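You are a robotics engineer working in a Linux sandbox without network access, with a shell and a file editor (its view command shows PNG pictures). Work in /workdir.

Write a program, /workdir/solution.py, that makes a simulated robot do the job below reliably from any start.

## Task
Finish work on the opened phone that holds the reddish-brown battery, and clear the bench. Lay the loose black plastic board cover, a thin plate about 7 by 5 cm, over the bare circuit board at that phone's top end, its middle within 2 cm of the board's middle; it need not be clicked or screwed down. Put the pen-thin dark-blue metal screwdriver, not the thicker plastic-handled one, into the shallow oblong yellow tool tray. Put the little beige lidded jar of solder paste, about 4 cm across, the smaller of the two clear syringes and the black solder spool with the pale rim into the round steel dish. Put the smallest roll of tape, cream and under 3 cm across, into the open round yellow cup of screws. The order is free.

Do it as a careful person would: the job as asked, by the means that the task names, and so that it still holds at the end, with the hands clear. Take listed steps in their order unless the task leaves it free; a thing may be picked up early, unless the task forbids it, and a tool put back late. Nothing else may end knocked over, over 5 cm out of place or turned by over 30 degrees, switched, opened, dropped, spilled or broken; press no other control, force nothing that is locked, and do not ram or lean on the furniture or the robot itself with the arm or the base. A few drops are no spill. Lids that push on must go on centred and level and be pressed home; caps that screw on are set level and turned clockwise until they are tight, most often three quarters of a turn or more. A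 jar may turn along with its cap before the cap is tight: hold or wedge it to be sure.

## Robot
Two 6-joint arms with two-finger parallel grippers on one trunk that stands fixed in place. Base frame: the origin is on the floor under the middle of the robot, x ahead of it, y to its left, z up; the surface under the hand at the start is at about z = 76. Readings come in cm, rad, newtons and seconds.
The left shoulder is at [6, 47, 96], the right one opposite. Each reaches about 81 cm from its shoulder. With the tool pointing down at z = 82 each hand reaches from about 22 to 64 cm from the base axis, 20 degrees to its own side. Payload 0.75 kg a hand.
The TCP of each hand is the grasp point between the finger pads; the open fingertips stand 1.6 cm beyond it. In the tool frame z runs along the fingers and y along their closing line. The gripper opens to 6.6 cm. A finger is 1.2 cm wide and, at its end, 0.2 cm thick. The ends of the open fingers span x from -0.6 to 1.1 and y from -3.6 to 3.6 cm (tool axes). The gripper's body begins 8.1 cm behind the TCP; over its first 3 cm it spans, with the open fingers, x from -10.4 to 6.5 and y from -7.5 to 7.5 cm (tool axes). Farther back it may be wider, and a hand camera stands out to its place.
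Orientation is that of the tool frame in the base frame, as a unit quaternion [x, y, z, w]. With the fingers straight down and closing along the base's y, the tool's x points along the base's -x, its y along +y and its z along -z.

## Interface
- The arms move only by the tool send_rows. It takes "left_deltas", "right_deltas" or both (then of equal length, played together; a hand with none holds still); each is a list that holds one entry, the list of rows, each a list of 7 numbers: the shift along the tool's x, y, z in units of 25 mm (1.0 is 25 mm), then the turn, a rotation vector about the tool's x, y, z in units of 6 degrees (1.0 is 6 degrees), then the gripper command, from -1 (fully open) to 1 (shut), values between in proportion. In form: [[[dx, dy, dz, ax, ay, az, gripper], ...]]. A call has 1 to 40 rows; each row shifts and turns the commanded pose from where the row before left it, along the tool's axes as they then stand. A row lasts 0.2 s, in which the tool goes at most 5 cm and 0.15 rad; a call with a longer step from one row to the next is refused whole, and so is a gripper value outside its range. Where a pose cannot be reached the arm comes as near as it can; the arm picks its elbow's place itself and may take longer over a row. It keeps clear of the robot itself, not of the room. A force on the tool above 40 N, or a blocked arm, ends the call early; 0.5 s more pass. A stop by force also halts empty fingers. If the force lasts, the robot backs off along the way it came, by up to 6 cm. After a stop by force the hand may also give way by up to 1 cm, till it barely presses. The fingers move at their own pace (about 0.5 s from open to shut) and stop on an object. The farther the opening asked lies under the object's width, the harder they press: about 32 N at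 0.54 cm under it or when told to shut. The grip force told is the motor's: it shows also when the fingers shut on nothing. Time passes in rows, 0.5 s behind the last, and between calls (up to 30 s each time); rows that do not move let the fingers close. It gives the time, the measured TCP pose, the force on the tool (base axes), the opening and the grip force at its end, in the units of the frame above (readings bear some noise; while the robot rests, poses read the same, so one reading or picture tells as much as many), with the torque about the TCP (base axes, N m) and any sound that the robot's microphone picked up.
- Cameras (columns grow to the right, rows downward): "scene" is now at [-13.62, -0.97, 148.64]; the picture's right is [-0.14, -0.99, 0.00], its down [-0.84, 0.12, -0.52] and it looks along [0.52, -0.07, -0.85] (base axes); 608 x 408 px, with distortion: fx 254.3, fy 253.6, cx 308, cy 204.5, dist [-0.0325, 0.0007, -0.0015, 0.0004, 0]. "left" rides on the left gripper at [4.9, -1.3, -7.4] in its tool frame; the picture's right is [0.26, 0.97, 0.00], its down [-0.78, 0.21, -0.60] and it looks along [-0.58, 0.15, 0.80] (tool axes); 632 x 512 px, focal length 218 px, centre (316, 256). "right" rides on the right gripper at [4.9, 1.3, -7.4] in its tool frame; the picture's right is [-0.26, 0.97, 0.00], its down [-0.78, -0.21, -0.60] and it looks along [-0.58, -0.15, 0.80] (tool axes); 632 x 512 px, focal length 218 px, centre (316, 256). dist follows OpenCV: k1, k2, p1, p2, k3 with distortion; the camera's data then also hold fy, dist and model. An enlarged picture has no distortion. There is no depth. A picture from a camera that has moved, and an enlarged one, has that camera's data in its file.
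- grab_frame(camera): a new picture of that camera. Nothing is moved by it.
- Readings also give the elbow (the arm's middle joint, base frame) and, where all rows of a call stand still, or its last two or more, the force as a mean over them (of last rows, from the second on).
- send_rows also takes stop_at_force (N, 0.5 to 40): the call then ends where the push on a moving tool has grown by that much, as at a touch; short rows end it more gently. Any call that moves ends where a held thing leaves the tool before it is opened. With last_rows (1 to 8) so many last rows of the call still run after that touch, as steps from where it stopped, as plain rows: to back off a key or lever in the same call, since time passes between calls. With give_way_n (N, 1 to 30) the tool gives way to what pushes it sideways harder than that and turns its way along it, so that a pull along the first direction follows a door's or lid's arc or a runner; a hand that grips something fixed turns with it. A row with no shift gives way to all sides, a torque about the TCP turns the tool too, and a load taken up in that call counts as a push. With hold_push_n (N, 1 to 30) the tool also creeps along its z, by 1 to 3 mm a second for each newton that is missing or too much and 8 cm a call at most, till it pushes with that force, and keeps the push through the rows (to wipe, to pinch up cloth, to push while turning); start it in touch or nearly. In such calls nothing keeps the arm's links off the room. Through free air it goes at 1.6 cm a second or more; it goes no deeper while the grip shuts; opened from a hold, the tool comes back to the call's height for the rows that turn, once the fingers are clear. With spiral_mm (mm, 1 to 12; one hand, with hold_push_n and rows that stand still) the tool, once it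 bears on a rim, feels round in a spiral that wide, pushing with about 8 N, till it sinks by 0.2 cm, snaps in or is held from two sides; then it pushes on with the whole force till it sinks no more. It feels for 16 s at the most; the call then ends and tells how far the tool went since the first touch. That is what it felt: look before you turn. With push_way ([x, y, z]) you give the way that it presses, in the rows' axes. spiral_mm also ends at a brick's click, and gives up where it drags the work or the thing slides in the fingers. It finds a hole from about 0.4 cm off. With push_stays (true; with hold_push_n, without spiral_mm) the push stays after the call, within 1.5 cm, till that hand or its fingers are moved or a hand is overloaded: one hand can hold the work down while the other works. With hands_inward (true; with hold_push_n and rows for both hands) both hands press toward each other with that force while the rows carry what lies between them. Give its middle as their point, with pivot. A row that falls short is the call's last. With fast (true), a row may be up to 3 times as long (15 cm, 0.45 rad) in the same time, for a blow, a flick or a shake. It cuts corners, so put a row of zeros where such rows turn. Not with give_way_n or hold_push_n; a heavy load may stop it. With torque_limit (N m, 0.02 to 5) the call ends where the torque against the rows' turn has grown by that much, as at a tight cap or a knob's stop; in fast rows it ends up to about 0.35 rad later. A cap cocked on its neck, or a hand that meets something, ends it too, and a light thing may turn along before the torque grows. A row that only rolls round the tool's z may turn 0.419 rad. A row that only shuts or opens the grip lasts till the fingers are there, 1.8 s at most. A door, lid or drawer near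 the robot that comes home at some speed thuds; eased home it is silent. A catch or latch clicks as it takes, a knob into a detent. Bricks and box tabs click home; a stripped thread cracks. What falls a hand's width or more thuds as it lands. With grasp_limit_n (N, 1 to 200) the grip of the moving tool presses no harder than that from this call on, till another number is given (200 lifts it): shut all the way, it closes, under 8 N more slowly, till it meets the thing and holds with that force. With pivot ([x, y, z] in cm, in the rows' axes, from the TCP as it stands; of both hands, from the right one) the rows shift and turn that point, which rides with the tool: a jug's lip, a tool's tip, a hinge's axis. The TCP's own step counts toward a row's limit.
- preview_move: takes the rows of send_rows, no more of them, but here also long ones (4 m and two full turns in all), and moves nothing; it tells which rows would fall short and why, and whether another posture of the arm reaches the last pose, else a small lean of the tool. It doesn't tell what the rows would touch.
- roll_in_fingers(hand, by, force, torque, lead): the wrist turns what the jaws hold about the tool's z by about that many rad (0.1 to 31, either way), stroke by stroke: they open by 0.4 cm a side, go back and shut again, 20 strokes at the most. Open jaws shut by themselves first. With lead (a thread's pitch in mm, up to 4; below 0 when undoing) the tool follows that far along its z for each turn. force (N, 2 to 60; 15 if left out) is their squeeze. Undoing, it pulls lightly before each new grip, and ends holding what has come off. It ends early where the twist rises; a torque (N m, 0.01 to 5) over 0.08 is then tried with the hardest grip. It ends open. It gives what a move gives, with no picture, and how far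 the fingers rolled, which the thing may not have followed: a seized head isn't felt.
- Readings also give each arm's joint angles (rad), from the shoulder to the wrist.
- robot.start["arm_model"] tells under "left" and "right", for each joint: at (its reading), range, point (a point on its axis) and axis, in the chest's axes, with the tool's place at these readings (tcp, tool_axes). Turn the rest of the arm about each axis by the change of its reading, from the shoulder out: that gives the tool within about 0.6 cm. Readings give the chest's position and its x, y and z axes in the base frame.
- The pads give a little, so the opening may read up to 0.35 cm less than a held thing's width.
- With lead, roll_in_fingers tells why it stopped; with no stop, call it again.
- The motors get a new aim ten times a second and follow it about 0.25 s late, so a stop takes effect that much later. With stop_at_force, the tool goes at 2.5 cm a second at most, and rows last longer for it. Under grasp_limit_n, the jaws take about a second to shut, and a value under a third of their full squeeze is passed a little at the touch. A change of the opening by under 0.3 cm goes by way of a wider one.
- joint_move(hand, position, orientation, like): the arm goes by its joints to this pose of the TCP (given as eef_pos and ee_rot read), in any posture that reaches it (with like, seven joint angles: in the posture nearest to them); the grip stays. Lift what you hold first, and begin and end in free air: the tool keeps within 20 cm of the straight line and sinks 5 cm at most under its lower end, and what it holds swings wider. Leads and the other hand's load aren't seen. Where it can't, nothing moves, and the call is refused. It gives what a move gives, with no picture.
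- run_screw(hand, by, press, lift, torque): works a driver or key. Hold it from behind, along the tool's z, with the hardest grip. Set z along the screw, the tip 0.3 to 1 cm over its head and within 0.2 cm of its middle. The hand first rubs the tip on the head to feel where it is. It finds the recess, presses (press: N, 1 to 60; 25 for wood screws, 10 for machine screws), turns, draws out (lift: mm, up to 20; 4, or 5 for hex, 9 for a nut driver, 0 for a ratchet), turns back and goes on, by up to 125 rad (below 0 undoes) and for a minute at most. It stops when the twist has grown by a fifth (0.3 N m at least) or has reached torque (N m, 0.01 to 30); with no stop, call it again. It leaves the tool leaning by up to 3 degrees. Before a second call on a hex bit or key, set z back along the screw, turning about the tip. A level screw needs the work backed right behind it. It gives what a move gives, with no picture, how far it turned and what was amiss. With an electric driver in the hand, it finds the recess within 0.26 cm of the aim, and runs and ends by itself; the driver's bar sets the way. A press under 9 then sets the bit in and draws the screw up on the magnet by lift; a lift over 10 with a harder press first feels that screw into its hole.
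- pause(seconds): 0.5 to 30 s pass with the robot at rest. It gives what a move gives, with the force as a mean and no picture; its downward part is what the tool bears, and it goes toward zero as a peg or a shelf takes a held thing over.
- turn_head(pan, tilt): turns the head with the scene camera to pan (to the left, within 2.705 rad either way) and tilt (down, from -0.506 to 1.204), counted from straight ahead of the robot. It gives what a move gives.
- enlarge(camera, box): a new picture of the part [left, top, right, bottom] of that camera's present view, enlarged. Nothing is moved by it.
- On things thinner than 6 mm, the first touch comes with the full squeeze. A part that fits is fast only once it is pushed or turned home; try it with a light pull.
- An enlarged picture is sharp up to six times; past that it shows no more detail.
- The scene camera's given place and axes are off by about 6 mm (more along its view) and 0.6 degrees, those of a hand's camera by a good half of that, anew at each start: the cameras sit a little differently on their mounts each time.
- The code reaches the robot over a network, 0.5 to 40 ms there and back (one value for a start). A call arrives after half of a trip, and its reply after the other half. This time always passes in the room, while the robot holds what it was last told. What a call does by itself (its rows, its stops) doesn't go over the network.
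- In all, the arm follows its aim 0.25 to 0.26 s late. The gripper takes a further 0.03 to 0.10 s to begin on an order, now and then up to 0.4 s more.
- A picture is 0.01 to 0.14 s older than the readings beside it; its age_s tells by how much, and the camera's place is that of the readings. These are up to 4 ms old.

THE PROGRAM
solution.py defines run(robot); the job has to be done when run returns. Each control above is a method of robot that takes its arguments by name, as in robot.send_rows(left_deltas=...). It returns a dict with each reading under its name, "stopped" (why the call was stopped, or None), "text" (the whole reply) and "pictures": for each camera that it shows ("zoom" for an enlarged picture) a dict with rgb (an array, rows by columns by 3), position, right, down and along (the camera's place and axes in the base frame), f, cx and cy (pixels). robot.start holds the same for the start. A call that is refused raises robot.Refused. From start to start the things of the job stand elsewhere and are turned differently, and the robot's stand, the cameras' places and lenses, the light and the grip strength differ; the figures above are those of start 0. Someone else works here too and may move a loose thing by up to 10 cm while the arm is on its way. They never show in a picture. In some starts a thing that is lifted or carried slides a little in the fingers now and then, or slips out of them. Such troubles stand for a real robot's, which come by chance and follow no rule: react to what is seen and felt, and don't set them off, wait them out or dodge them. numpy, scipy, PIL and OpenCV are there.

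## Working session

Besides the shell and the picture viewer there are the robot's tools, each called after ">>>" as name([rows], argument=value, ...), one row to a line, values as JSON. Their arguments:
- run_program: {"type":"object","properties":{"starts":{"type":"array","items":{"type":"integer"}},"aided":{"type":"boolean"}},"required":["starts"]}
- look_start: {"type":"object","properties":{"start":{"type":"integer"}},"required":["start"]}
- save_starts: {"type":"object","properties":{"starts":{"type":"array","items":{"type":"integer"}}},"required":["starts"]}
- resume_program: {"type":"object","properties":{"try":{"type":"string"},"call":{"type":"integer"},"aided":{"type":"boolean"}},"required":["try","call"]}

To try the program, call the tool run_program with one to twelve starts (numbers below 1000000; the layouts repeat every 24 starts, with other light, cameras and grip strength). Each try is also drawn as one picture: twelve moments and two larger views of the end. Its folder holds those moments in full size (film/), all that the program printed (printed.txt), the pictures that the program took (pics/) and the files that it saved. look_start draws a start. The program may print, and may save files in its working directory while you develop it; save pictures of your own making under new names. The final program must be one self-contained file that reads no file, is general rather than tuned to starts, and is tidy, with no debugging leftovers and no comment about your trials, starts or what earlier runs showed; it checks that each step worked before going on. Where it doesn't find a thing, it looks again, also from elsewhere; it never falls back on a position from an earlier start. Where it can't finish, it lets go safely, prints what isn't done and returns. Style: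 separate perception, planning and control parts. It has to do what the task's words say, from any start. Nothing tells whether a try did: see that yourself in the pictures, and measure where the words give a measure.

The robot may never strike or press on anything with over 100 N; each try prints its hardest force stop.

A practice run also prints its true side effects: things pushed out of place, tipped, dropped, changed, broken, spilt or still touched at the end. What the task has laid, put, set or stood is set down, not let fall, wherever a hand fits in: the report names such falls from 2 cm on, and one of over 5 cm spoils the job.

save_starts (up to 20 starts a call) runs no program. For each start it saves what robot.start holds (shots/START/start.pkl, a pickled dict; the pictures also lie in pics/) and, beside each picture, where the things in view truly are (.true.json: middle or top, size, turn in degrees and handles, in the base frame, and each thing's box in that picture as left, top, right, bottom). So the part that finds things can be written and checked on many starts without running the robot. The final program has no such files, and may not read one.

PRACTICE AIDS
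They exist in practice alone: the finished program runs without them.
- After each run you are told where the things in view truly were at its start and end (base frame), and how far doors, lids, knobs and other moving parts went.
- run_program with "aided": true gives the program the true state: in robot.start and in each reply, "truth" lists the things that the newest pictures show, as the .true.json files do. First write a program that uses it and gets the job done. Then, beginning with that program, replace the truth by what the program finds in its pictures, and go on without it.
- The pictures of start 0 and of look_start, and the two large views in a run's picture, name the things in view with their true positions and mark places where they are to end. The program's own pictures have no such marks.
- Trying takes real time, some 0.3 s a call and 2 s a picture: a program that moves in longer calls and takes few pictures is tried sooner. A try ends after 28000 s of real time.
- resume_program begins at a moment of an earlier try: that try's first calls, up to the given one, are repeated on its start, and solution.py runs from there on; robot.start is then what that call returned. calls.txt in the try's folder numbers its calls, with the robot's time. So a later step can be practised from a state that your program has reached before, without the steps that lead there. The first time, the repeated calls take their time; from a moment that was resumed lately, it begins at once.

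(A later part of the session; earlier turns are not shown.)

```bash
cd /workdir && cat src/a_head.py src/d_kinds.py
```

```text
"""Finish the opened phone and clear the repair bench with a two-armed robot.

After some geometry, the file has four parts:
  perception  head-camera stereo, finding things, fixing a hand's true pose by its camera
  planning    arm kinematics, clearance, choice of hand, grasp, resting place and way
  control     friction-compensated arm moves, the cameras, picking up and setting down
  the job     six transfers, each checked in a new survey and repeated where it failed

Lengths are in cm, angles in rad, poses are 4 x 4 matrices in the base frame.
"""
from contextlib import suppress
from copy import copy
from dataclasses import dataclass, replace
from functools import cached_property, partial
from itertools import product

import cv2
import numpy as np
from scipy import ndimage
from scipy.optimize import least_squares
from scipy.spatial.transform import Rotation

BENCH_Z = 76.0
BENCH_MIDDLE, BENCH_HALF = (43.5, 0.0), (22.5, 32.0)   # the part that the hands can reach
UP = np.array([0.0, 0.0, 1.0])
HANDS = ("left", "right")
DOWN = np.diag([-1.0, 1.0, -1.0])   # the fingers point down and close along y


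class Trouble(Exception):
    """A step did not work out; it may be tried again."""


class Lost(Trouble):
    """No view shows a thing."""


class Blocked(Trouble):
    """The room, as it was seen, leaves an arm no way."""


# ======================================================================================
# Geometry
# ======================================================================================

def turn(vector):
    """Rotation matrix of a rotation vector."""
    return cv2.Rodrigues(np.asarray(vector, float))[0]


def turns(axis, angles):
    return Rotation.from_rotvec(np.multiply.outer(angles, axis)).as_matrix()


def rotated(rotations, vectors):
    return np.einsum("...ij,...j->...i", rotations, vectors)


def turn_vector(rotation):
    return Rotation.from_matrix(rotation).as_rotvec()


def pose_of(position, rotation=None):
    """The pose, or the stack of poses, with that position and rotation."""
    rotation = np.eye(3) if rotation is None else rotation
    pose = np.zeros(np.broadcast_shapes(np.shape(position)[:-1], rotation.shape[:-2]) + (4, 4))
    pose[..., :3, :3], pose[..., :3, 3], pose[..., 3, 3] = rotation, position, 1
    return pose


def inverse(pose):
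    rotation = pose[:3, :3].T
    return pose_of(-rotation @ pose[:3, 3], rotation)


def carry(pose, points):
    """Points of a frame, given in the frame that its pose is given in."""
    return np.asarray(points, float) @ pose[:3, :3].T + pose[:3, 3]


def carry_all(poses, points):
    """The points, or each of a stack of them, under each of a stack of poses."""
    return points @ poses[:, :3, :3].transpose(0, 2, 1) + poses[:, None, :3, 3]


def shifted(pose, shift):
    return pose_of(pose[..., :3, 3] + shift, pose[..., :3, :3])


def pose_gap(start, end):
    """Distance and angle between two poses."""
    return (np.linalg.norm(end[:3, 3] - start[:3, 3]),
            np.linalg.norm(turn_vector(start[:3, :3].T @ end[:3, :3])))


def nearest_of(poses, pose):
    return np.argmin(np.linalg.norm(poses[:, :3, 3] - pose[:3, 3], axis=1))


def between(start, end, part):
    twist = turn_vector(start[:3, :3].T @ end[:3, :3])
    return pose_of(start[:3, 3] + part * (end[:3, 3] - start[:3, 3]),
                   start[:3, :3] @ turn(part * twist))


def line_of(start, end, stride=1.0):
    """Poses on the straight way from start to end; 1 cm counts as much as 0.04 rad."""
    distance, angle = pose_gap(start, end)
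    count = int(max(distance, angle / 0.04) / stride) + 1
    return np.array([between(start, end, part) for part in np.linspace(0, 1, count + 1)])


def lines_through(*poses, stride=1.0):
    lines = [line_of(start, end, stride)[1:] for start, end in zip(poses[:-1], poses[1:])]
    return np.concatenate([[poses[0]], *lines])


def unit(vectors):
    return vectors / np.linalg.norm(vectors, axis=-1, keepdims=True)


def heading(angle):
    return np.array([np.cos(angle), np.sin(angle), 0.0])


def wrapped(angle, period=2 * np.pi):
    return (angle + period / 2) % period - period / 2


# ======================================================================================
# Perception: what the things look like
# ======================================================================================

CHARCOAL = Colour((64, 57, 53), 0.45, 0.11)
BLACK = Colour((32, 26, 22), 0.75, 0.35)
DARK = Colour((52, 48, 44), 0.65, 0.25)
GREY = Colour((165, 148, 138), 0.45, 0.12)
STEEL = Colour((165, 152, 140), 0.55, 0.13)
CREAM = Colour((225, 200, 172), 0.42, 0.16)
WHITE = Colour((245, 230, 205), 0.35, 0.16)
BEIGE = Colour((180, 150, 115), 0.35, 0.15)
GREEN = Colour((130, 150, 118), 0.45, 0.16)
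RED_BROWN = Colour((172, 106, 70), 0.3, 0.16)
DARK_BLUE = Colour((24, 46, 112), 0.5, 0.4)
YELLOW = Colour((178, 120, 45), 0.4, 0.22)
OLIVE = Colour((146, 108, 42), 0.4, 0.22)


def everywhere(x, y):
    return np.ones_like(x + y, bool)


def ring(inner, outer):
    return lambda x, y: (np.hypot(x, y) >= inner) & (np.hypot(x, y) <= outer)


def strip(back, front, right, left):
    return lambda x, y: (x >= back) & (x <= front) & (y >= right) & (y <= left)


def bars(back, front, inner, outer):
    """The area from `back` to `front` along x that lies `inner` to `outer` off the x axis."""
    return lambda x, y: (x >= back) & (x <= front) & (np.abs(y) >= inner) & (np.abs(y) <= outer)


def border(half_length, half_width, breadth):
    return lambda x, y: np.abs(np.maximum(np.abs(x) - half_length, np.abs(y) - half_width)
                               + breadth / 2) <= breadth / 2


def circle(radius, z):
    angles = np.linspace(0, 2 * np.pi, int(24 + 8 * radius))
    return pieces_of([radius * heading(angle) + z * UP for angle in angles], 1.0)


def oblong(back, front, half_width, z, corner=0.3):
    half = [(back, half_width - corner), (back + corner, half_width),
            (front - corner, half_width), (front, half_width - corner)]
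    corners = half[1:] + [(x, -y) for x, y in half[::-1]] + half[:2]
    return pieces_of([(x, y, z) for x, y in corners], 0.4)


def profile(*corners):
    """Both flanks of a rod, from (x, radius) corners."""
    flank = pieces_of([(x, radius, 0) for x, radius in corners], 0.2)
    return np.concatenate([flank, flank * [1, -1, 1]])


def drum(*corners):
    """Both flanks of a short, thick rod, and the rims of its ends."""
    rims = [circle(radius, x)[..., [2, 0, 1]] for x, radius in (corners[0], corners[-1])]
    return np.concatenate([profile(*corners), *rims])


@dataclass(frozen=True, eq=False)
class Kind:
    """A kind of thing in its own frame: x along it, z up from its underside or a rod's axis."""
    name: str
    face: float              # height of the face that shows from above
    paint: tuple             # (area, colour, weight); under 0 where the face lacks the colour
    lines: tuple             # the edges that show
    period: float = 0.0      # the least turn that leaves it the same; 0 if it is round
    radius: float = 0.0      # of a rod that lies on its side; 0 for all else
    least: float = 0.2       # the lowest score of a true sighting
    least_edges: float = 0.3   # the same for its edges alone, in a hand's view

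    @cached_property
    def outline(self):
        return np.concatenate(self.lines)

    @cached_property
    def reach(self):
        return np.linalg.norm(self.outline[..., :2], axis=-1).max()

    @cached_property
    def bounds(self):
        return self.outline.min((0, 1)), self.outline.max((0, 1))

    @cached_property
    def underside(self):
        """The points on which it may rest; those of a rod lie on its axis."""
        return self.outline[:, 0] * [1, not self.radius, 0]


COVER = Kind(
    "board cover", 0.2, least=0.36, least_edges=0.33, period=np.pi,
    paint=((strip(-3.3, 3.3, -2.0, 2.0), CHARCOAL, 1), (strip(-3.3, 3.3, 2.0, 2.35), CHARCOAL, 1),
           (strip(-3.3, 3.3, -2.35, -2.0), CHARCOAL, 1), (border(4.1, 3.1, 0.4), CHARCOAL, -0.5)),
    lines=(oblong(-3.45, 3.45, 2.47, 0.2),))
SCREWDRIVER = Kind(
    "screwdriver", 0.0, least=0.42, least_edges=0.48, period=2 * np.pi, radius=0.5,
    paint=((bars(0.9, 4.6, 0, 0.3), DARK_BLUE, 1), (bars(-2.2, 0.3, 0, 0.25), DARK_BLUE, 1),
           (bars(-2.5, 5.0, 0.8, 1.2), DARK_BLUE, -1), (bars(5.0, 5.8, 0, 0.4), DARK_BLUE, -0.5),
           (bars(-3.8, -2.8, 0, 0.4), DARK_BLUE, -0.5),
           (bars(-1.1, -0.8, 0, 0.4), DARK_BLUE, -0.2)),
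    lines=(profile((5.3, 0), (5.0, 0.48), (3.0, 0.48), (0.9, 0.38), (0.4, 0.45), (-1.4, 0.47),
                   (-2.0, 0.25), (-2.5, 0.2), (-2.5, 0)), profile((4.82, 0), (4.8, 0.4))))
SYRINGE = Kind(
    "small syringe", 0.0, least=0.47, least_edges=0.48, period=2 * np.pi, radius=0.5,
    paint=((bars(-2.0, 0.3, 0.2, 0.4), GREY, 1), (bars(0.9, 2.3, 0, 0.35), GREY, 1),
           (bars(-1.6, 2.3, 0.7, 1.0), GREY, -1), (bars(-2.3, -1.9, 0.5, 0.75), GREY, 0.5),
           (bars(-3.3, -2.6, 0.6, 1.0), GREY, -0.5), (bars(-1.8, 0.3, 0, 0.1), WHITE, 0.5)),
    lines=(profile((3.3, 0.1), (2.8, 0.12), (2.4, 0.48), (-1.85, 0.48), (-1.9, 0.82), (-2.25, 0.82),
                   (-2.3, 0.15), (-2.6, 0.15), (-2.65, 0.42), (-2.95, 0.35), (-3.05, 0)),))
TAPE = Kind(
    "small tape roll", 1.1, least=0.5, least_edges=0.5,
    paint=((ring(1.1, 1.32), CREAM, 1), (ring(0, 0.95), CREAM, -1), (ring(1.6, 1.9), CREAM, -0.3)),
    lines=(circle(1.33, 1.1), circle(1.08, 1.1)))
SPOOL = Kind(
    "solder spool", 2.3, least=0.4, least_edges=0.45,
    paint=((ring(1.52, 1.9), CREAM, 1), (ring(0, 1.35), BLACK, 1)),
    lines=(circle(1.95, 2.3), circle(1.48, 2.3)))
JAR = Kind(
    "solder paste jar", 2.9, least=0.3, least_edges=0.42,
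    paint=((ring(0, 1.05), WHITE, 1), (ring(1.13, 1.27), GREEN, 0.5), (ring(1.37, 1.58), BEIGE, 1),
           (ring(1.9, 2.3), WHITE, -0.3)),
    lines=(circle(1.62, 2.85), circle(1.3, 2.9), circle(1.13, 2.9)))
PHONE = Kind(
    "opened phone", 0.7, least=0.3, least_edges=0.3, period=2 * np.pi,
    paint=((bars(-5.4, -3.7, 0, 2.9), RED_BROWN, 1), (bars(1.3, 2.3, 0, 2.9), RED_BROWN, 1),
           (bars(-2.9, 0.4, 0, 2.2), WHITE, 0.5), (bars(3.0, 7.6, 0, 3.2), DARK, 1),
           (bars(-7.7, -6.0, 0, 3.2), DARK, 1)),
    lines=(oblong(-8.15, 8.15, 3.75, 0.75, 0.6), oblong(-5.65, 2.45, 3.15, 0.7, 0.1)))
TRAY = Kind(
    "tool tray", 1.4, least=0.3, least_edges=0.43, period=np.pi,
    paint=((border(5.1, 4.1, 0.45), YELLOW, 1), (border(6.2, 5.2, 0.5), YELLOW, -0.5)),
    lines=(oblong(-5.1, 5.1, 4.13, 1.4, 0.45), oblong(-4.78, 4.78, 3.78, 1.4)))
DISH = Kind(
    "steel dish", 3.5, least=0.28, least_edges=0.33,
    paint=((ring(0, 4.8), STEEL, 1), (ring(4.0, 4.8), STEEL, 1), (ring(5.3, 6.0), STEEL, -1)),
    lines=(circle(5.0, 3.5),))
CUP = Kind(
    "screw cup", 1.7, least=0.12, least_edges=0.24,
    paint=((ring(0, 3.1), OLIVE, 1), (ring(2.4, 3.1), OLIVE, 1), (ring(3.6, 4.2), OLIVE, -1)),
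    lines=(circle(3.25, 3.4), circle(2.95, 0.0)))

# A drum that has fallen may lie on its side, with its top towards +x, or be overturned.
TAPE_ON_SIDE = Kind(
    TAPE.name, 0.0, least=0.42, least_edges=0.45, period=np.pi, radius=1.33,
    paint=((everywhere, CREAM, 1),), lines=(drum((-0.55, 1.33), (0.55, 1.33)),))
SPOOL_ON_SIDE = Kind(
    SPOOL.name, 0.0, least=0.35, least_edges=0.3, period=2 * np.pi, radius=2.0,
    paint=((everywhere, DARK, 1),),
    lines=(drum((-1.15, 2.0), (-0.9, 1.7), (0.9, 1.7), (1.15, 2.0)),))
JAR_ON_SIDE = Kind(
    JAR.name, 0.0, least=0.42, least_edges=0.42, period=2 * np.pi, radius=1.62,
    paint=((everywhere, BEIGE, 1),),
    lines=(drum((-1.45, 1.52), (0.45, 1.55), (0.5, 1.7), (1.45, 1.66)),))
SPOOL_OVERTURNED = Kind(
    SPOOL.name, SPOOL.face, least=0.35, least_edges=0.3,
    paint=((everywhere, BLACK, 1),), lines=(circle(2.0, SPOOL.face),))
JAR_OVERTURNED = Kind(
    JAR.name, JAR.face, least=0.42, least_edges=0.42,
    paint=((everywhere, BEIGE, 1),), lines=(circle(1.52, JAR.face),))
FALLEN = {TAPE: (TAPE_ON_SIDE, TAPE), SPOOL: (SPOOL_ON_SIDE, SPOOL_OVERTURNED),
          JAR: (JAR_ON_SIDE, JAR_OVERTURNED)}

DESTINATIONS = (PHONE, TRAY, DISH, CUP)
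FLOORS = {DISH: 0.15, CUP: 0.5}   # how high the floors of the deep vessels lie
```

```bash
cd /workdir && cat src/e_find.py
```

```text
# ======================================================================================
# Perception: finding things
# ======================================================================================

@dataclass(frozen=True, eq=False)
class Thing:
    """A thing where it was seen."""
    kind: Kind
    position: np.ndarray
    yaw: float = 0.0
    pitch: float = 0.0
    roll: float = 0.0
    score: float = 0.0

    @classmethod
    def at(cls, kind, pose):
        along = pose[:3, 0]
        pitch = np.arcsin(along[2]) if kind.radius else 0.0
        return cls(kind, pose[:3, 3], np.arctan2(along[1], along[0]), pitch)

    @cached_property
    def pose(self):
        angles = self.yaw, -self.pitch, self.roll
        return pose_of(self.position, Rotation.from_euler("ZYX", angles).as_matrix())

    @property
    def middle(self):
        """The middle of the face that shows from above."""
        return carry(self.pose, self.kind.face * UP)

    @property
    def level(self):
        """The z of its lowest point."""
        lowest = carry(self.pose, self.kind.underside)[:, 2].min()
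        return lowest - self.kind.radius * abs(np.cos(self.pitch))

    def is_near(self, other, within):
        distance = np.linalg.norm(self.position - other.position)
        return self.kind.name == other.kind.name and distance < within

    def outside(self, points):
        """How far points lie outside the thing, seen from above; under 0 within it."""
        local = ((points - self.position) @ turn(self.yaw * UP))[..., :2]
        if not self.kind.period:
            return np.linalg.norm(local, axis=-1) - self.kind.reach
        low, high = self.kind.bounds
        return np.maximum(low[:2] - local, local - high[:2]).max(-1)

    def poses(self, changes):
        """Its pose after each change: a shift of its face, and more yaw, pitch and roll."""
        angles = (changes[:, 3:] + [self.yaw, self.pitch, self.roll]) * [1, -1, 1]
        rotations = Rotation.from_euler("ZYX", angles).as_matrix()
        return pose_of(self.middle + changes[:, :3] - self.kind.face * rotations[..., 2], rotations)

    def changed(self, change):
        return Thing(self.kind, self.poses(change[None])[0, :3, 3],
                     *(change[3:] + [self.yaw, self.pitch, self.roll]))

    def outlines(self, changes, eye):
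        """Its edges, as they show from the eye, after each of the changes."""
        poses, points = self.poses(changes), self.kind.outline.reshape(-1, 3)
        if self.kind.radius:   # a rod shows its flanks, and all the rim of the end facing the eye
            sights = eye - poses[:, :3, 3]
            poses[:, :3, 1] = unit(np.cross(sights, poses[:, :3, 0]))
            poses[:, :3, 2] = np.cross(poses[:, :3, 0], poses[:, :3, 1])
            averted = np.outer(np.sum(sights * poses[:, :3, 0], 1), points[:, 0]) < 0
            points = np.where(averted[..., None] & (points < 0) & (UP > 0), -points, points)
        return carry_all(poses, points).reshape(len(poses), -1, 2, 3)

    def laid(self, level, eye):
        """The thing, moved along the eye's line of sight till it rests on the level."""
        sight = self.middle - eye
        return replace(self, position=self.position + sight * (level - self.level) / sight[2])

    def fitted(self, views, eye, shift=(0, 0), slide=0.0, tilt=0.0):
        """The thing, set on its edges in the views, which are given by their Edges.

        It may shift along and across itself, slide up or down the eye's line of sight, and tilt,
        each by up to the given amount.
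        """
        kind, sight = self.kind, (self.middle - eye) / (self.middle - eye)[2]
        along, across = heading(self.yaw), heading(self.yaw + np.pi / 2)
        freedoms = np.eye(6)
        freedoms[:3, :3] = along, across, sight
        freedoms[4, 3] = sight @ across   # so that pitching doesn't turn it in the eye's view
        twist = min(0.1, max(shift) / 3) * bool(kind.period)
        angle = 0.25 / kind.reach
        lean = max(1.3 * angle, 0.08)

        def score(trials):
            changes = trials @ freedoms
            tilts = np.hypot(self.pitch + changes[:, 4], self.roll + changes[:, 5])
            return np.mean([edges.strength(self.outlines(changes, edges.view.position)).mean(-1)
                            for edges in views], 0) - 0.1 * tilts

        best, _ = climb(score, [*shift, slide, twist, tilt, tilt * (not kind.radius)],
                        [0.14, 0.14, 0.2, angle, lean, lean])
        return self.changed(best @ freedoms)

    def support(self, views):
        """How well (0 to 1) the views show each part of its outline that isn't masked."""
        strengths, shown = 0, True
        for edges in views:
            pieces = self.outlines(np.zeros((1, 6)), edges.view.position)
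            strengths = strengths + edges.strength(pieces)[0] / len(views)
            shown = shown & edges.view.shows(pieces[0].mean(1))
        if shown.mean() < 0.25:
            return 0.0
        parts = [part.mean() for part in np.array_split(strengths[shown], 10)]
        return np.exp(np.mean(np.log(np.add(parts, 0.02))))


def peaks_of(fits, grid, least):
    """(row, column) of the few highest peaks that lie well apart."""
    peaks = fits == cv2.dilate(fits, np.ones((2 * int(1.0 / grid.step) + 1,) * 2, np.uint8))
    return sorted(np.argwhere(peaks & (fits > least)), key=lambda cell: -fits[tuple(cell)])[:5]


class DrumFinder:
    """Fits a drum's painted faces and side to what has changed since the first survey."""

    def __init__(self, kind, survey):
        self.kind, self.view = kind, survey.view
        self.side, self.overturned = FALLEN[kind]
        self.grid, self.height = Grid(BENCH_MIDDLE, BENCH_HALF, 0.1), BENCH_Z + self.side.radius
        shades = shade_and_hue(self.view.top_view(self.grid, self.height)[0])
        novelty = survey.novelty(self.grid, self.height)
        self.patches, self.signs = [], 0   # each patch with a map of the signs for and against it
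        for points, areas, colour, weight in self.painted():
            likeness = colour.likeness(shades, survey.gain)
            odds = (0.15 + likeness) * (0.1 + novelty) / 0.12 if weight > 0 else 2.2 - 2 * likeness
            signs = cv2.GaussianBlur(np.log(odds), (0, 0), 0.8)
            self.patches.append((points, areas, signs))
            self.signs = np.maximum(self.signs, signs * (weight > 0))

    def painted(self):
        """Patches of its skin: their points, the points' area vectors, colour and weight."""
        half, radius = self.kind.face / 2, self.side.radius
        step = radius / 5
        disc = Grid((0, 0), (radius, radius), step).all_points(0.0).reshape(-1, 3)
        disc = disc[np.linalg.norm(disc, axis=1) < radius]
        for posture, outward in ((self.kind, 1), (self.overturned, -1)):
            for area, *paint in posture.paint:
                points = np.roll(disc[area(disc[:, 0], disc[:, 1])] + outward * half * UP, 1, 1)
                yield points, np.tile([outward * step ** 2, 0, 0], (len(points), 1)), *paint
        spokes = np.roll([radius * heading(angle) for angle in np.arange(24) * np.pi / 12], 1, 1)
        for x in half * np.linspace(-0.8, 0.8, 5):
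            yield spokes + [x, 0, 0], spokes * np.pi / 12 * 0.4 * half, *self.side.paint[0][1:]

    def fit(self, thing, changes):
        """The signs, summed over what shows of the thing after each change; about 1 if it is it."""
        poses = thing.poses(changes)
        sights = rotated(poses[:, :3, :3].transpose(0, 2, 1), unit(self.view.position - thing.middle))
        total = 0
        for points, areas, signs in self.patches:
            spots = self.view.slide(carry_all(poses, points), self.height)
            total += np.sum(np.maximum(sights @ areas.T, 0) * self.grid.sample(signs, spots), 1)
        return total / (3.3 * self.side.reach ** 2)

    def roughly(self):
        """The few best fits, each given by the drum's side."""
        blobs = cv2.GaussianBlur(self.signs, (0, 0), 0.5 * self.side.reach / self.grid.step)
        for row, column in peaks_of(blobs, self.grid, 0.6):
            thing = Thing(self.side, self.grid.points((column, row), self.height))
            change, fit = climb(partial(self.fit, thing), step=[0.27, 0.27, 1, 0.31, 0.31, 1],
                                reach=[0.8, 0.8, 0, self.side.period / 2, np.pi / 2, 0])
            if fit > 0.45:
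                yield replace(thing.changed(change), score=min(fit, 1.0))

    def in_posture(self, thing):
        """A fit of the drum's side, as the posture that it is nearest to."""
        axis = thing.pose[:3, 0]
        if abs(axis[2]) < np.sqrt(0.5):
            return Thing.at(self.side, thing.pose)
        up = axis * np.sign(axis[2])
        return Thing(self.kind if axis[2] > 0 else self.overturned,
                     thing.position - self.kind.face / 2 * up,
                     pitch=-np.arctan2(up[0], up[2]), roll=-np.arcsin(up[1]))


class Finder:
    """Finds things by colour and edges in the first of its views; the others tell the height."""

    def __init__(self, views, gain, centre, half_size):
        self.views, self.view, self.gain = views, views[0].view, gain
        self.centre, self.half_size = centre, half_size

    def find(self, kind, survey, judges):
        """The few best fits of the kind's model, scored by the judging views."""
        first, eye = self.views[:1], self.view.position
        reach = 0.3 + 0.12 * min(kind.reach, 5.0)
        level = [(rough.fitted(first, eye, (reach, reach)), rough.score)
                 for rough in self.by_colour(kind)]
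        level.sort(key=lambda pair: -pair[0].support(first) * pair[1])
        for thing, likeness in level[:3]:
            if kind is COVER:
                thing = self.on_points(thing, survey)
            elif kind not in DESTINATIONS:
                thing = self.rested(self.on_edges(thing), survey)
            yield replace(thing, score=thing.support(judges) * likeness)

    def find_fallen(self, kind, survey):
        """The few best fits of a drum in any posture, where its colours have newly appeared."""
        eye, drums = self.view.position, DrumFinder(kind, survey)
        for rough in drums.roughly():
            thing = rough.fitted(self.views[:1], eye, (0.3, 0.3))
            thing = thing.laid(BENCH_Z + 1.5, eye).fitted(self.views[1:], eye, slide=2.0)
            thing = self.rested(drums.in_posture(thing), survey)
            yield replace(thing, score=thing.support(self.views) * rough.score)

    def on_points(self, thing, survey):
        """A flat thing in the plane of the stereo points that show within its outline."""
        points = survey.points
        points = points[thing.outside(self.view.slide(points, thing.middle[2])) < -0.4]
        if len(points) < 100:
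            return self.rested(thing, survey)
        eye, middle = self.view.position, self.view.slide(thing.middle, np.median(points[:, 2]))
        local = (points - middle) @ turn(thing.yaw * UP)
        slopes = robust_fit(lambda slopes: local @ np.append(slopes, -1)[:, None],
                            np.full(2, 0.3), (1.0, 0.3))
        tilt = np.arctan(slopes) * (np.linalg.norm(slopes) > 0.1)
        thing = thing.changed(np.array([*(middle - thing.middle), 0, *tilt]))
        if thing.level < BENCH_Z + 0.15:
            thing = thing.laid(BENCH_Z, eye)
        return thing.fitted(self.views[:1], eye, (0.56, 0.56))

    def on_edges(self, thing):
        """The thing at the height that the other views give it; tilted if that fits far better."""
        first, eye = self.views[:1], self.view.position
        shift = (0.7, 0.14) if thing.kind.radius else (0.3, 0.3)
        tilted = thing.fitted(first, eye, shift, tilt=0.56)
        if tilted.support(first) > 1.05 * thing.support(first):
            thing = tilted
        return thing.laid(BENCH_Z + 1.5, eye).fitted(self.views[1:], eye, slide=2.0)

    def rested(self, thing, survey):
        """The thing on the floor under it, unless it clearly lies higher; then rather too low."""
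        eye, floor = self.view.position, survey.floor_under(thing.position)
        thing = thing.laid(floor if thing.level < floor + 0.5 else thing.level - 0.15, eye)
        return thing.fitted(self.views[:1], eye, (0.14, 0.14))

    def by_colour(self, kind):
        """The few places and turns at which the first view has the kind's colours."""
        grid = Grid(self.centre, self.half_size, 0.07 + 0.015 * kind.reach)
        height = BENCH_Z + kind.radius + kind.face
        rgb, seen = self.view.top_view(grid, height)
        shades = shade_and_hue(rgb)
        likeness = {colour: np.where(seen, colour.likeness(shades, self.gain), np.float32(0.4))
                    for _, colour, _ in kind.paint}
        offsets = Grid((0, 0), [kind.reach + 1.2] * 2, grid.step).all_points(0.0)
        best, yaws = np.full(grid.shape, -np.inf, np.float32), np.zeros(grid.shape)
        for yaw in np.arange(0, kind.period or 0.1, np.radians(10)):
            x, y = offsets @ heading(yaw), offsets @ heading(yaw + np.pi / 2)
            fit = 0
            for area, colour, weight in kind.paint:
                inside = area(x, y).astype(np.float32)
                part = cv2.filter2D(likeness[colour], -1, inside / inside.sum(),
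                                    borderType=cv2.BORDER_CONSTANT)
                fit = fit + abs(weight) * np.log(0.03 + (part if weight > 0 else 1 - part))
            yaws[fit > best] = yaw
            best = np.maximum(best, fit)
        best = np.exp(best / sum(abs(weight) for _, _, weight in kind.paint))
        return [Thing(kind, grid.points((column, row), height - kind.face), yaws[row, column],
                      score=best[row, column])
                for row, column in peaks_of(best, grid, max(0.4, 0.7 * best.max()))]


class Survey:
    """What two calibrated views of the head camera tell of the bench."""

    def __init__(self, left, right, first=None):
        self.view, self.first = left, first or self
        base = left.position - right.position
        self.grid = Grid(BENCH_MIDDLE, BENCH_HALF, 0.06, np.arctan2(-base[0], base[1]))
        self.heights = bench_heights(left, right, self.grid)
        heights, spots = self.heights[::2, ::2], self.grid.all_points()[::2, ::2]
        known = heights > -0.6
        self.points = without_strays(
            left.slide(spots[known], BENCH_Z + np.maximum(heights[known], 0)), 0.3, 14)
        self.gain = darker_third(left.top_view(Grid(BENCH_MIDDLE, (20, 28), 0.2))) / WOOD
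        self.finder = Finder([Edges(left), Edges(right)], self.gain, BENCH_MIDDLE, BENCH_HALF)
        self.candidates, self.things = {}, {}

    def seen_height(self, points):
        """Height over the bench of what hides these points of it from the head."""
        return self.grid.sample(self.heights, points)

    def sightings(self, kind):
        """All that looks somewhat like that kind of thing, in any posture; the best one first."""
        if kind not in self.candidates:
            things = self.sifted(kind, self.finder.find(kind, self, self.finder.views))
            doubtful = not things or things[0].score < 1.3 * kind.least
            if doubtful and kind in FALLEN and self.first is not self:
                things = self.sifted(kind, [*things, *self.finder.find_fallen(kind, self)])
            self.candidates[kind] = things
        return self.candidates[kind]

    def sifted(self, kind, things):
        """The sightings that are no lookalikes, the best one first."""
        things = [thing for thing in things if not self.is_lookalike(kind, thing)]
        return sorted(things, key=lambda thing: -thing.score)

    def find(self, kind):
        """The thing where it was surely seen, or None."""
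        if kind not in self.things:
            sure = (thing for thing in self.sightings(kind) if thing.score >= thing.kind.least)
            self.things[kind] = next(sure, None)
        return self.things[kind]

    def novelty(self, grid, z):
        """How much (0 to 1) each cell of a top view has changed since the first survey."""
        now, then = (shade_and_hue(survey.view.top_view(grid, z)[0] / survey.gain)
                     for survey in (self, self.first))
        now, then = (cv2.GaussianBlur(shades, (0, 0), 0.8) for shades in (now, then))
        beyond = now - np.clip(now, cv2.erode(then, None), cv2.dilate(then, None))
        change = np.sum((beyond / [0.14, 0.07, 0.07]) ** 2, -1)
        return change / (1 + change)

    def is_lookalike(self, kind, thing):
        """Whether it lay there already when the first survey showed the true thing elsewhere."""
        true = None if self.first is self else self.first.find(kind)
        if true is None or true.is_near(thing, 1.0):
            return False
        grid = Grid(thing.position, [thing.kind.reach + 1] * 2, 0.1)
        inside = thing.outside(grid.all_points()) < 0.2
        z = thing.position[2] + thing.kind.face
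        now, then = (texture(survey.view.top_view(grid, z)[0], 1.5, 8.0)[inside]
                     for survey in (self, self.first))
        return np.corrcoef(now, then)[0, 1] > 0.8

    def vessels(self):
        """The bare vessels, in whose walls and floors stereo can't be trusted."""
        return [vessel for vessel in map(self.find, FLOORS) if vessel is not None]

    def floor_of(self, vessel):
        """The z of a vessel's floor, or of what covered it when it was first seen."""
        if vessel.kind in FLOORS:
            return vessel.level + FLOORS[vessel.kind]
        if self.first is not self and self.first.find(vessel.kind):
            return self.first.floor_of(self.first.find(vessel.kind))
        heights = self.points[vessel.outside(self.points) < -1.0, 2]
        return np.percentile(np.append(heights, vessel.level), 75)

    def floor_under(self, point):
        for vessel in filter(None, map(self.find, DESTINATIONS)):
            if vessel.outside(point) < -1.0:
                return self.floor_of(vessel)
        return BENCH_Z

    def points_without(self, things):
        """The stereo points above the bench whose lines of sight pass clear of the things."""
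        points = self.points[self.points[:, 2] > BENCH_Z + 0.4]
        for thing in things:
            top = carry(thing.pose, thing.kind.outline)[..., 2].max() + thing.kind.radius
            for z in np.linspace(thing.level, top, 4):
                points = points[thing.outside(self.view.slide(points, z)) > 0.5]
        return without_strays(points, 0.3, 24)
```

```bash
cd /workdir && cat src/h_plan.py
```

```text
# ======================================================================================
# Planning: grasps, resting places and ways
# ======================================================================================

@dataclass(frozen=True)
class Grip:
    """How a kind of thing is held: across its y, at a spot that the tips reach past."""
    width: float
    spot: tuple
    depths: tuple                            # how far past it; the first is the surest hold
    tilts: tuple = (0, 10, 20, 27, 33, 39)   # of the hand as it grips, in degrees
    leans: tuple = (0,)                      # of the thing as it is let go

    @property
    def opening(self):
        return min(self.width + 1.5, WIDEST_GAP)

    @property
    def release(self):
        return self.width + 0.55

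    def fits(self, gap):
        return self.width - 0.5 < gap < self.width + 0.4


GRIPS = {
    COVER: Grip(5.0, (0, 0, 0.1), (0.2,), tilts=(0, 10)),
    SCREWDRIVER: Grip(0.9, (1.5, 0, 0), (0.33,), tilts=(0, 10, 20, 30)),
    SYRINGE: Grip(0.95, (0.2, 0, 0), (0.33,), tilts=(0, 10, 20, 30)),
    TAPE: Grip(2.66, (0, 0, 0.85), (0.4,), tilts=(0, 15, 27, 39), leans=(0, 6, 12, 18, 24)),
    TAPE_ON_SIDE: Grip(2.66, (0, 0, 0), (0.5,), tilts=(0, 15, 27, 39), leans=(0, 12, 24)),
    SPOOL: Grip(4.05, (0, 0, 2.1), (1.4, 0.65)),
    SPOOL_ON_SIDE: Grip(4.05, (0, 0, 0), (1.2, 0.6), tilts=(0, 15, 27, 39)),
    JAR: Grip(3.4, (0, 0, 2.4), (1.4, 0.6)),
    JAR_ON_SIDE: Grip(3.4, (0.2, 0, 0), (0.9, 0.5), tilts=(0, 15, 27, 39)),
}
GRIPS |= {SPOOL_OVERTURNED: GRIPS[SPOOL], JAR_OVERTURNED: GRIPS[JAR]}
BOARD_MIDDLE = np.array([5.1, 0.0, 0.7])   # in the phone's frame
OVER_RIM = 0.5     # how far over the board the cover is let go, so that the tips clear the rim
HOVER = 5.0        # how far over a thing the hand stops to look
CARRY_GAP = 1.3    # how far over all below a thing is carried


def strain(spare, least, ample):
    """The cost of having so little to spare: none from `ample` on, 1 at `least`, endless below."""
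    return np.where(spare < least, np.inf, np.clip((ample - spare) / (ample - least), 0, 1) ** 2)


def both_ways(degrees):
    return np.radians(np.union1d(degrees, np.negative(degrees)))


def grasps(kind):
    """Tool poses in the thing's frame, each with its cost."""
    grip = GRIPS[kind]
    flips = (0, np.pi) if kind.period else (0,)
    for depth, tilt, flip in product(grip.depths, both_ways(grip.tilts), flips):
        rotation = turn(flip * UP) @ turn([0, tilt, 0]) @ DOWN
        pads = rotation @ [PAD_MIDDLE, 0, FINGER_TIP - depth]
        cost = (tilt / np.radians(1.5 * max(grip.tilts))) ** 2 + grip.depths[0] - depth
        yield pose_of(grip.spot - pads, rotation), cost


def skin(kind):
    """Points on the thing's skin, in its frame."""
    points = kind.outline[:, 0]
    if kind is SCREWDRIVER:
        points = np.concatenate([points, pieces_of([(-5.4, 0, 0), (-2.5, 0, 0)])[:, 0]])
    if kind.radius:
        return np.concatenate([points[::2], points[1::2, [0, 2, 1]]])
    return np.concatenate([points, points * [1, 1, 0]])


def body(thing):
    """Points all through a thing."""
    shells = [skin(thing.kind) * [part, part, 1] for part in np.linspace(0.3, 1, 8)]
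    return carry(thing.pose, np.concatenate(shells))


def walls(vessel):
    """Points close together on the rim and the wall of a vessel."""
    lines = vessel.kind.outline
    if vessel.kind in FLOORS:
        radius, _, height = vessel.kind.bounds[1]
        taper = 0.3 + 0.05 * radius
        lines = np.concatenate([circle(radius - 0.1 - taper * (1 - part), part * height)
                                for part in np.linspace(0.25, 1, 4)] + [circle(radius, height)])
    return carry(vessel.pose, np.linspace(lines[:, 0], lines[:, 1], 5).reshape(-1, 3))


def tops_near(points, spots, radius):
    """For each spot, the z of the highest of the points that lie within the radius from above."""
    grid = Grid(BENCH_MIDDLE, np.add(BENCH_HALF, 8), radius / 4)
    columns, rows = np.clip(np.rint(grid.cells(points)), 0, np.array(grid.shape[::-1]) - 1).T
    tops = np.full(grid.shape, BENCH_Z)
    np.maximum.at(tops, (rows.astype(int), columns.astype(int)), points[:, 2])
    disc = cv2.getStructuringElement(cv2.MORPH_ELLIPSE, (9, 9))
    return grid.sample(cv2.dilate(tops, disc), spots)


def park_pose(arm):
    """Where a hand waits: beside the trunk, out of the head's view of the bench."""
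    side = np.sign(arm.model.shoulder[1])
    return pose_of((3, 26 * side, 104), turn(-1.7 * side * UP) @ DOWN)


def joint_way(model, poses):
    """Joint angles that lead evenly through the poses."""
    stops = model.inverse(np.array(poses))[0]
    return np.concatenate([np.linspace(here, there, int(np.abs(there - here).max() / 0.03) + 2)
                           for here, there in zip(stops[:-1], stops[1:])])


@dataclass(frozen=True)
class Places:
    """Poses that a thing has or may be given, their costs, and what is round them."""
    poses: np.ndarray
    costs: np.ndarray
    space: Space
    level: float   # the lowest z for the finger tips

    def varied(self, changes, costs):
        """The places, with each pose changed in each of the ways, given in its own frame."""
        return replace(self, poses=(self.poses[:, None] @ changes).reshape(-1, 4, 4),
                       costs=np.add.outer(self.costs, costs).ravel())

    def spun(self, kind):
        """The places, with each pose turned in all ways that leave the thing as it is."""
        if kind.radius:
            angles = both_ways([0, 10, 20])
            return self.varied(pose_of(np.zeros(3), turns([1, 0, 0], angles)), 2.5 * angles ** 2)
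        angles = np.arange(0, 2 * np.pi, kind.period or np.radians(12))
        return self.varied(pose_of(np.zeros(3), turns(UP, angles)), 0 * angles)

    def off_centre(self):
        """The places, with the fingers also to one side of the thing, which they then centre."""
        offsets = np.array([0, 0.35, -0.35, 0.6, -0.6, 0.85, -0.85])
        return self.varied(pose_of(np.outer(offsets, [0, 1, 0])), 5 * np.abs(offsets) ** 2.5)

    def lifted(self, kind):
        """The places, with the thing also a little over the floor, and leaning."""
        drops, leans = np.array([0, 0.6, 1.0, 1.4, 1.75, 2.3]), both_ways(GRIPS[kind].leans)
        drops, leans = np.transpose([(drop, lean) for drop, lean in product(drops, leans)
                                     if drop >= kind.reach * abs(np.sin(lean))])
        return self.varied(pose_of(np.outer(drops, UP), turns([0, 1, 0], leans)),
                           0.2 * drops ** 2 + (drops > 2) + 1.5 * leans ** 2)

    def gripped(self, grasp, gap, shunned, may_brush=False):
        """The costs, with those of the fingers' nearness to things and of shunned tool poses."""
        tools, points = self.poses @ grasp, finger_points(gap)
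        clearances = self.space.clearance(tools, points[::7])
        hopeful = clearances > 0.12
        clearances[hopeful] = self.space.clearance(tools[hopeful], points)
        nearness = 2 * strain(clearances, 0.12, 0.6)
        if may_brush:
            brushing = self.space.distance(carry_all(tools, points)) < 0.12
            nearness = np.minimum(nearness, 4 + 30 * brushing.mean(1))
        tips = carry_all(tools, finger_tips(gap))[..., 2].min(1)
        costs = self.costs + nearness + 0.3 * strain(tips - self.level, -0.1, 0.1)
        for gaps in (inverse(tool) @ tools for tool in shunned):
            costs += ((np.linalg.norm(gaps[:, :3, 3], axis=1) < 1.5)
                      & (np.linalg.norm(turn_vector(gaps[:, :3, :3]), axis=1) < 0.4))
        return costs


@dataclass(frozen=True)
class Choice:
    """A pose of the tool, the thing's pose that goes with it, and what they cost."""
    tool: np.ndarray
    thing: np.ndarray
    cost: float


@dataclass(frozen=True)
class Plan:
    """Which arm brings a thing to its target, and how it picks it up and puts it down."""
    arm: object
    thing: Thing
    target: Thing
    pick: Choice
    put: Choice


class Planner:
    """Chooses hands, grasps, resting places and ways for the bench as a survey shows it."""

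    def __init__(self, survey, room):
        self.survey = survey
        self.vessels = survey.vessels()
        self.tray = survey.find(TRAY)
        self.space = room_space(room, self.obstacles())

    def obstacles(self, *taken_away):
        rims = [walls(vessel) for vessel in self.vessels + [self.tray] if vessel is not None]
        return np.concatenate([self.survey.points_without([*self.vessels, *taken_away])] + rims)

    def posture_cost(self, model, joints):
        """The cost of the arm's and the hand's nearness to the room, and of joints near a stop."""
        centres, radii = model.balls(joints)
        hand = carry_all(model.forward(joints)[0], HAND_BALLS[:, :3])
        return (3 * strain((self.space.distance(centres) - radii).min(1), 0.8, 3.5)
                + 2 * strain((self.space.distance(hand) - HAND_BALLS[:, 3]).min(1), 0.6, 3.0)
                + strain(model.play(joints), 0.1, 0.45))

    def reach_cost(self, model, tools):
        """The cost of having the tool at each of the poses, and the joint angles for it."""
        joints, spare = model.inverse(tools)
        cost = self.posture_cost(model, joints) + 2 * strain(spare, 0.7, 5.0)
        return cost + 0.01 * joints[:, 5] ** 2, joints

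    def best_of(self, model, poses, grasp, costs, count=6):
        """The cheapest few of a thing's poses for an arm, each with another roll of the wrist."""
        order = np.argsort(costs)[:6000]
        order = order[np.isfinite(costs[order])]
        if not len(order):
            return []
        poses, tools = poses[order], poses[order] @ grasp
        low, joints = self.reach_cost(model, tools)
        high, _ = self.reach_cost(model, shifted(tools, HOVER * UP))
        totals = costs[order] + 0.7 * low + 0.3 * high
        ranks = np.argsort(totals)
        _, firsts = np.unique(np.rint(joints[ranks, 5] / 0.5), return_index=True)
        return [Choice(tools[index], poses[index], totals[index])
                for index in ranks[np.sort(firsts)[:count]] if np.isfinite(totals[index])]

    def over_board(self, phone):
        """Places for the cover; it shuns the side on which something lies against the phone."""
        offsets = np.linspace(-0.5, 0.5, 11)
        middles = BOARD_MIDDLE + OVER_RIM * UP + np.outer(offsets, [0, 1, 0])
        poses = phone.pose @ pose_of(middles, turn(np.pi / 2 * UP))
        beside = self.obstacles(phone)
        beside = beside[beside[:, 2] > phone.level + BOARD_MIDDLE[2]] + OVER_RIM * UP
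        space = near_space(poses[0, :3, 3], phone.level, beside)
        clearances = space.clearance(poses, skin(COVER))
        costs = 3 * strain(clearances, 0.0, 2.0) + 0.5 * offsets ** 2
        return Places(poses, costs, space, phone.level)

    def inside(self, kind, vessel, contents):
        """Places on the floor of a vessel, clear of its wall and of its contents."""
        points = [self.survey.points_without(self.vessels + [vessel]), walls(vessel)]
        points += [body(thing) for thing in contents]
        if vessel.kind in FLOORS:
            rim = vessel.level + vessel.kind.bounds[1][2]
            around = Grid(vessel.position, (7, 7), 0.12).all_points(rim)
            points.append(around[np.abs(vessel.outside(around) - 0.8) < 0.8])
        level = self.survey.floor_of(vessel)
        step, spin = {TRAY: (0.15, 0.04), DISH: (0.3, 0.2), CUP: (0.5, 0.2)}[vessel.kind]
        space = near_space(vessel.position, level - 0.2, np.concatenate(points))
        spots = Grid(vessel.position, [vessel.kind.reach] * 2, step).all_points(level + kind.radius)
        spots = spots[vessel.outside(spots) < -0.8 * min(kind.reach, 4 if step < 0.2 else 2.5)]
        yaws = np.arange(0, kind.period or 0.1, spin)
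        poses = pose_of(spots[:, None], turns(UP, yaws)).reshape(-1, 4, 4)
        clearances = space.distance(carry_all(poses, skin(kind)))
        squeezed = 5 + 20 * np.mean(clearances < 0.1, 1)   # if there is no free place
        costs = np.minimum(2 * strain(clearances.min(1), 0.1, 0.55), squeezed)
        best = np.argsort(costs)[:3000]
        return Places(poses[best], costs[best], space, level)

    @staticmethod
    def crowding(kind, places, dish, ample):
        """The cost of leaving no round of an ample radius free on the dish's floor."""
        floor = Grid(dish.position, (3, 3), 0.3).all_points(places.level + 0.5).reshape(-1, 3)
        floor = floor[dish.outside(floor) < -1.5]
        free = places.space.distance(floor)
        left = [np.minimum(free, Thing.at(kind, pose).outside(floor)).max()
                for pose in places.poses]
        return 6 * np.maximum(ample - np.array(left), 0) ** 2

    def resting_places(self, kind, target, contents):
        """The places in which the thing may be let go at its target."""
        if target.kind is PHONE:
            return self.over_board(target).spun(kind)
        places = self.inside(kind, target, contents)
        costs = places.costs
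        if kind is SPOOL:   # the loose end of its wire needs room to the wall
            costs = costs + 0.3 * np.sum((places.poses[:, :3, 3] - target.position) ** 2, 1)
        if target.kind is DISH and len(contents) < 2:
            costs = costs + self.crowding(kind, places, target, 2.8 if contents else 3.4)
        best = np.argsort(costs)[:1200 if kind.period else 300]
        places = replace(places, poses=places.poses[best], costs=costs[best]).spun(kind)
        # The fingers fit only part of the way into the cup.
        return places.lifted(kind) if target.kind is CUP else places

    def plan(self, arms, thing, target, contents, shunned):
        """The best plan for the thing; tool poses like the shunned ones cost more."""
        kind, grip, options = thing.kind, GRIPS[thing.kind], []
        space = near_space(thing.position, thing.level, self.obstacles(thing))
        level = thing.level - 1.0 if kind is COVER else thing.level
        starts = Places(thing.pose[None], np.zeros(1), space, level).spun(kind).off_centre()
        ends = self.resting_places(kind, target, contents)
        for grasp, grasp_cost in grasps(kind):
            costs = grasp_cost + starts.gripped(grasp, grip.opening, shunned, may_brush=True)
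            picks = [self.best_of(arm.model, starts.poses, grasp, costs) for arm in arms]
            costs = ends.gripped(grasp, grip.release, shunned) if any(picks) else None
            for arm, own_picks in zip(arms, picks):
                puts = self.best_of(arm.model, ends.poses, grasp, costs) if own_picks else []
                options += [Plan(arm, thing, target, *pair) for pair in product(own_picks, puts)]
        options.sort(key=lambda plan: plan.pick.cost + plan.put.cost
                     + 0.15 * pose_gap(plan.pick.tool, plan.put.tool)[1] ** 2)
        for plan in options[:40]:
            hold = inverse(plan.pick.tool) @ plan.pick.thing
            if self.carry_way(plan, plan.pick.tool, hold)[1]:
                return plan
        raise Blocked(f"no hand can bring the {kind.name} to the {target.kind.name}")

    def carry_way(self, plan, start, hold):
        """Tool poses that lift a held thing just over all on its way and bring it over its place.

        `hold` is the thing's pose in the tool frame. Also tells whether the way is quite clear.
        """
        kind, obstacles = plan.thing.kind, self.obstacles(plan.thing)
        load = np.concatenate([carry(hold, skin(kind)), finger_tips(GRIPS[kind].width)])
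        way = line_of(start, plan.put.thing @ inverse(hold))
        swept = carry_all(way, load)
        levels = way[:, 2, 3]
        lifts = (tops_near(obstacles, swept, 1.6) + CARRY_GAP - swept[..., 2]).max(1)
        needs = np.maximum.accumulate(levels + np.maximum(lifts, 2.0))
        rows = np.arange(len(way))   # the way climbs early, on a ramp
        ramp = (needs - 0.6 * np.abs(rows - rows[:, None] - 2)).max(1)
        lifts = np.maximum(ramp, needs) - levels
        ways = []
        for extra in (0, 1.5, 3, 6):
            raised = shifted(way, np.outer(lifts + extra, UP))
            poses = np.concatenate([line_of(start, raised[0]), raised[1:]])
            costs, joints = self.reach_cost(plan.arm.model, poses)
            faults = np.isinf(costs[2:]).sum() + 99 * (np.abs(np.diff(joints, axis=0)).max() > 0.5)
            ways.append((faults, poses, not faults))
        return min(ways, key=lambda way: way[0])[1:]

    def free_way(self, model, start, end):
        """The clearest way for an empty hand, as tool poses, and whether it is quite clear."""
        lower = min(start, end, key=lambda pose: pose[2, 3])
        detours = [[pose_of((PLATE_FRONT + 10, y, BENCH_Z + 16), lower[:3, :3])]
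                   for y in (-10, 0, 10)]
        ways = []
        for rise, detour in product((2, 5, 10, 15), [[], *detours]):
            first, last = (shifted(pose, rise * UP * (pose[2, 3] < BENCH_Z + 20))
                           for pose in (start, end))
            joints = joint_way(model, [start, first, *detour, last, end])
            poses = model.forward(joints)[0]
            fingers = self.space.clearance(poses, finger_points(WIDEST_GAP)[::5])
            costs = self.posture_cost(model, joints) + strain(fingers, 1.0, 5.0)
            for stop in (start, end):
                costs[np.linalg.norm(poses[:, :3, 3] - stop[:3, 3], axis=1) < 2] = 0
            blocked = np.isinf(costs)
            cost = 10 * blocked.sum() + costs[~blocked].max() + 0.003 * len(poses)
            ways.append((cost, poses, not blocked.any()))
        return min(ways, key=lambda way: way[0])[1:]
```

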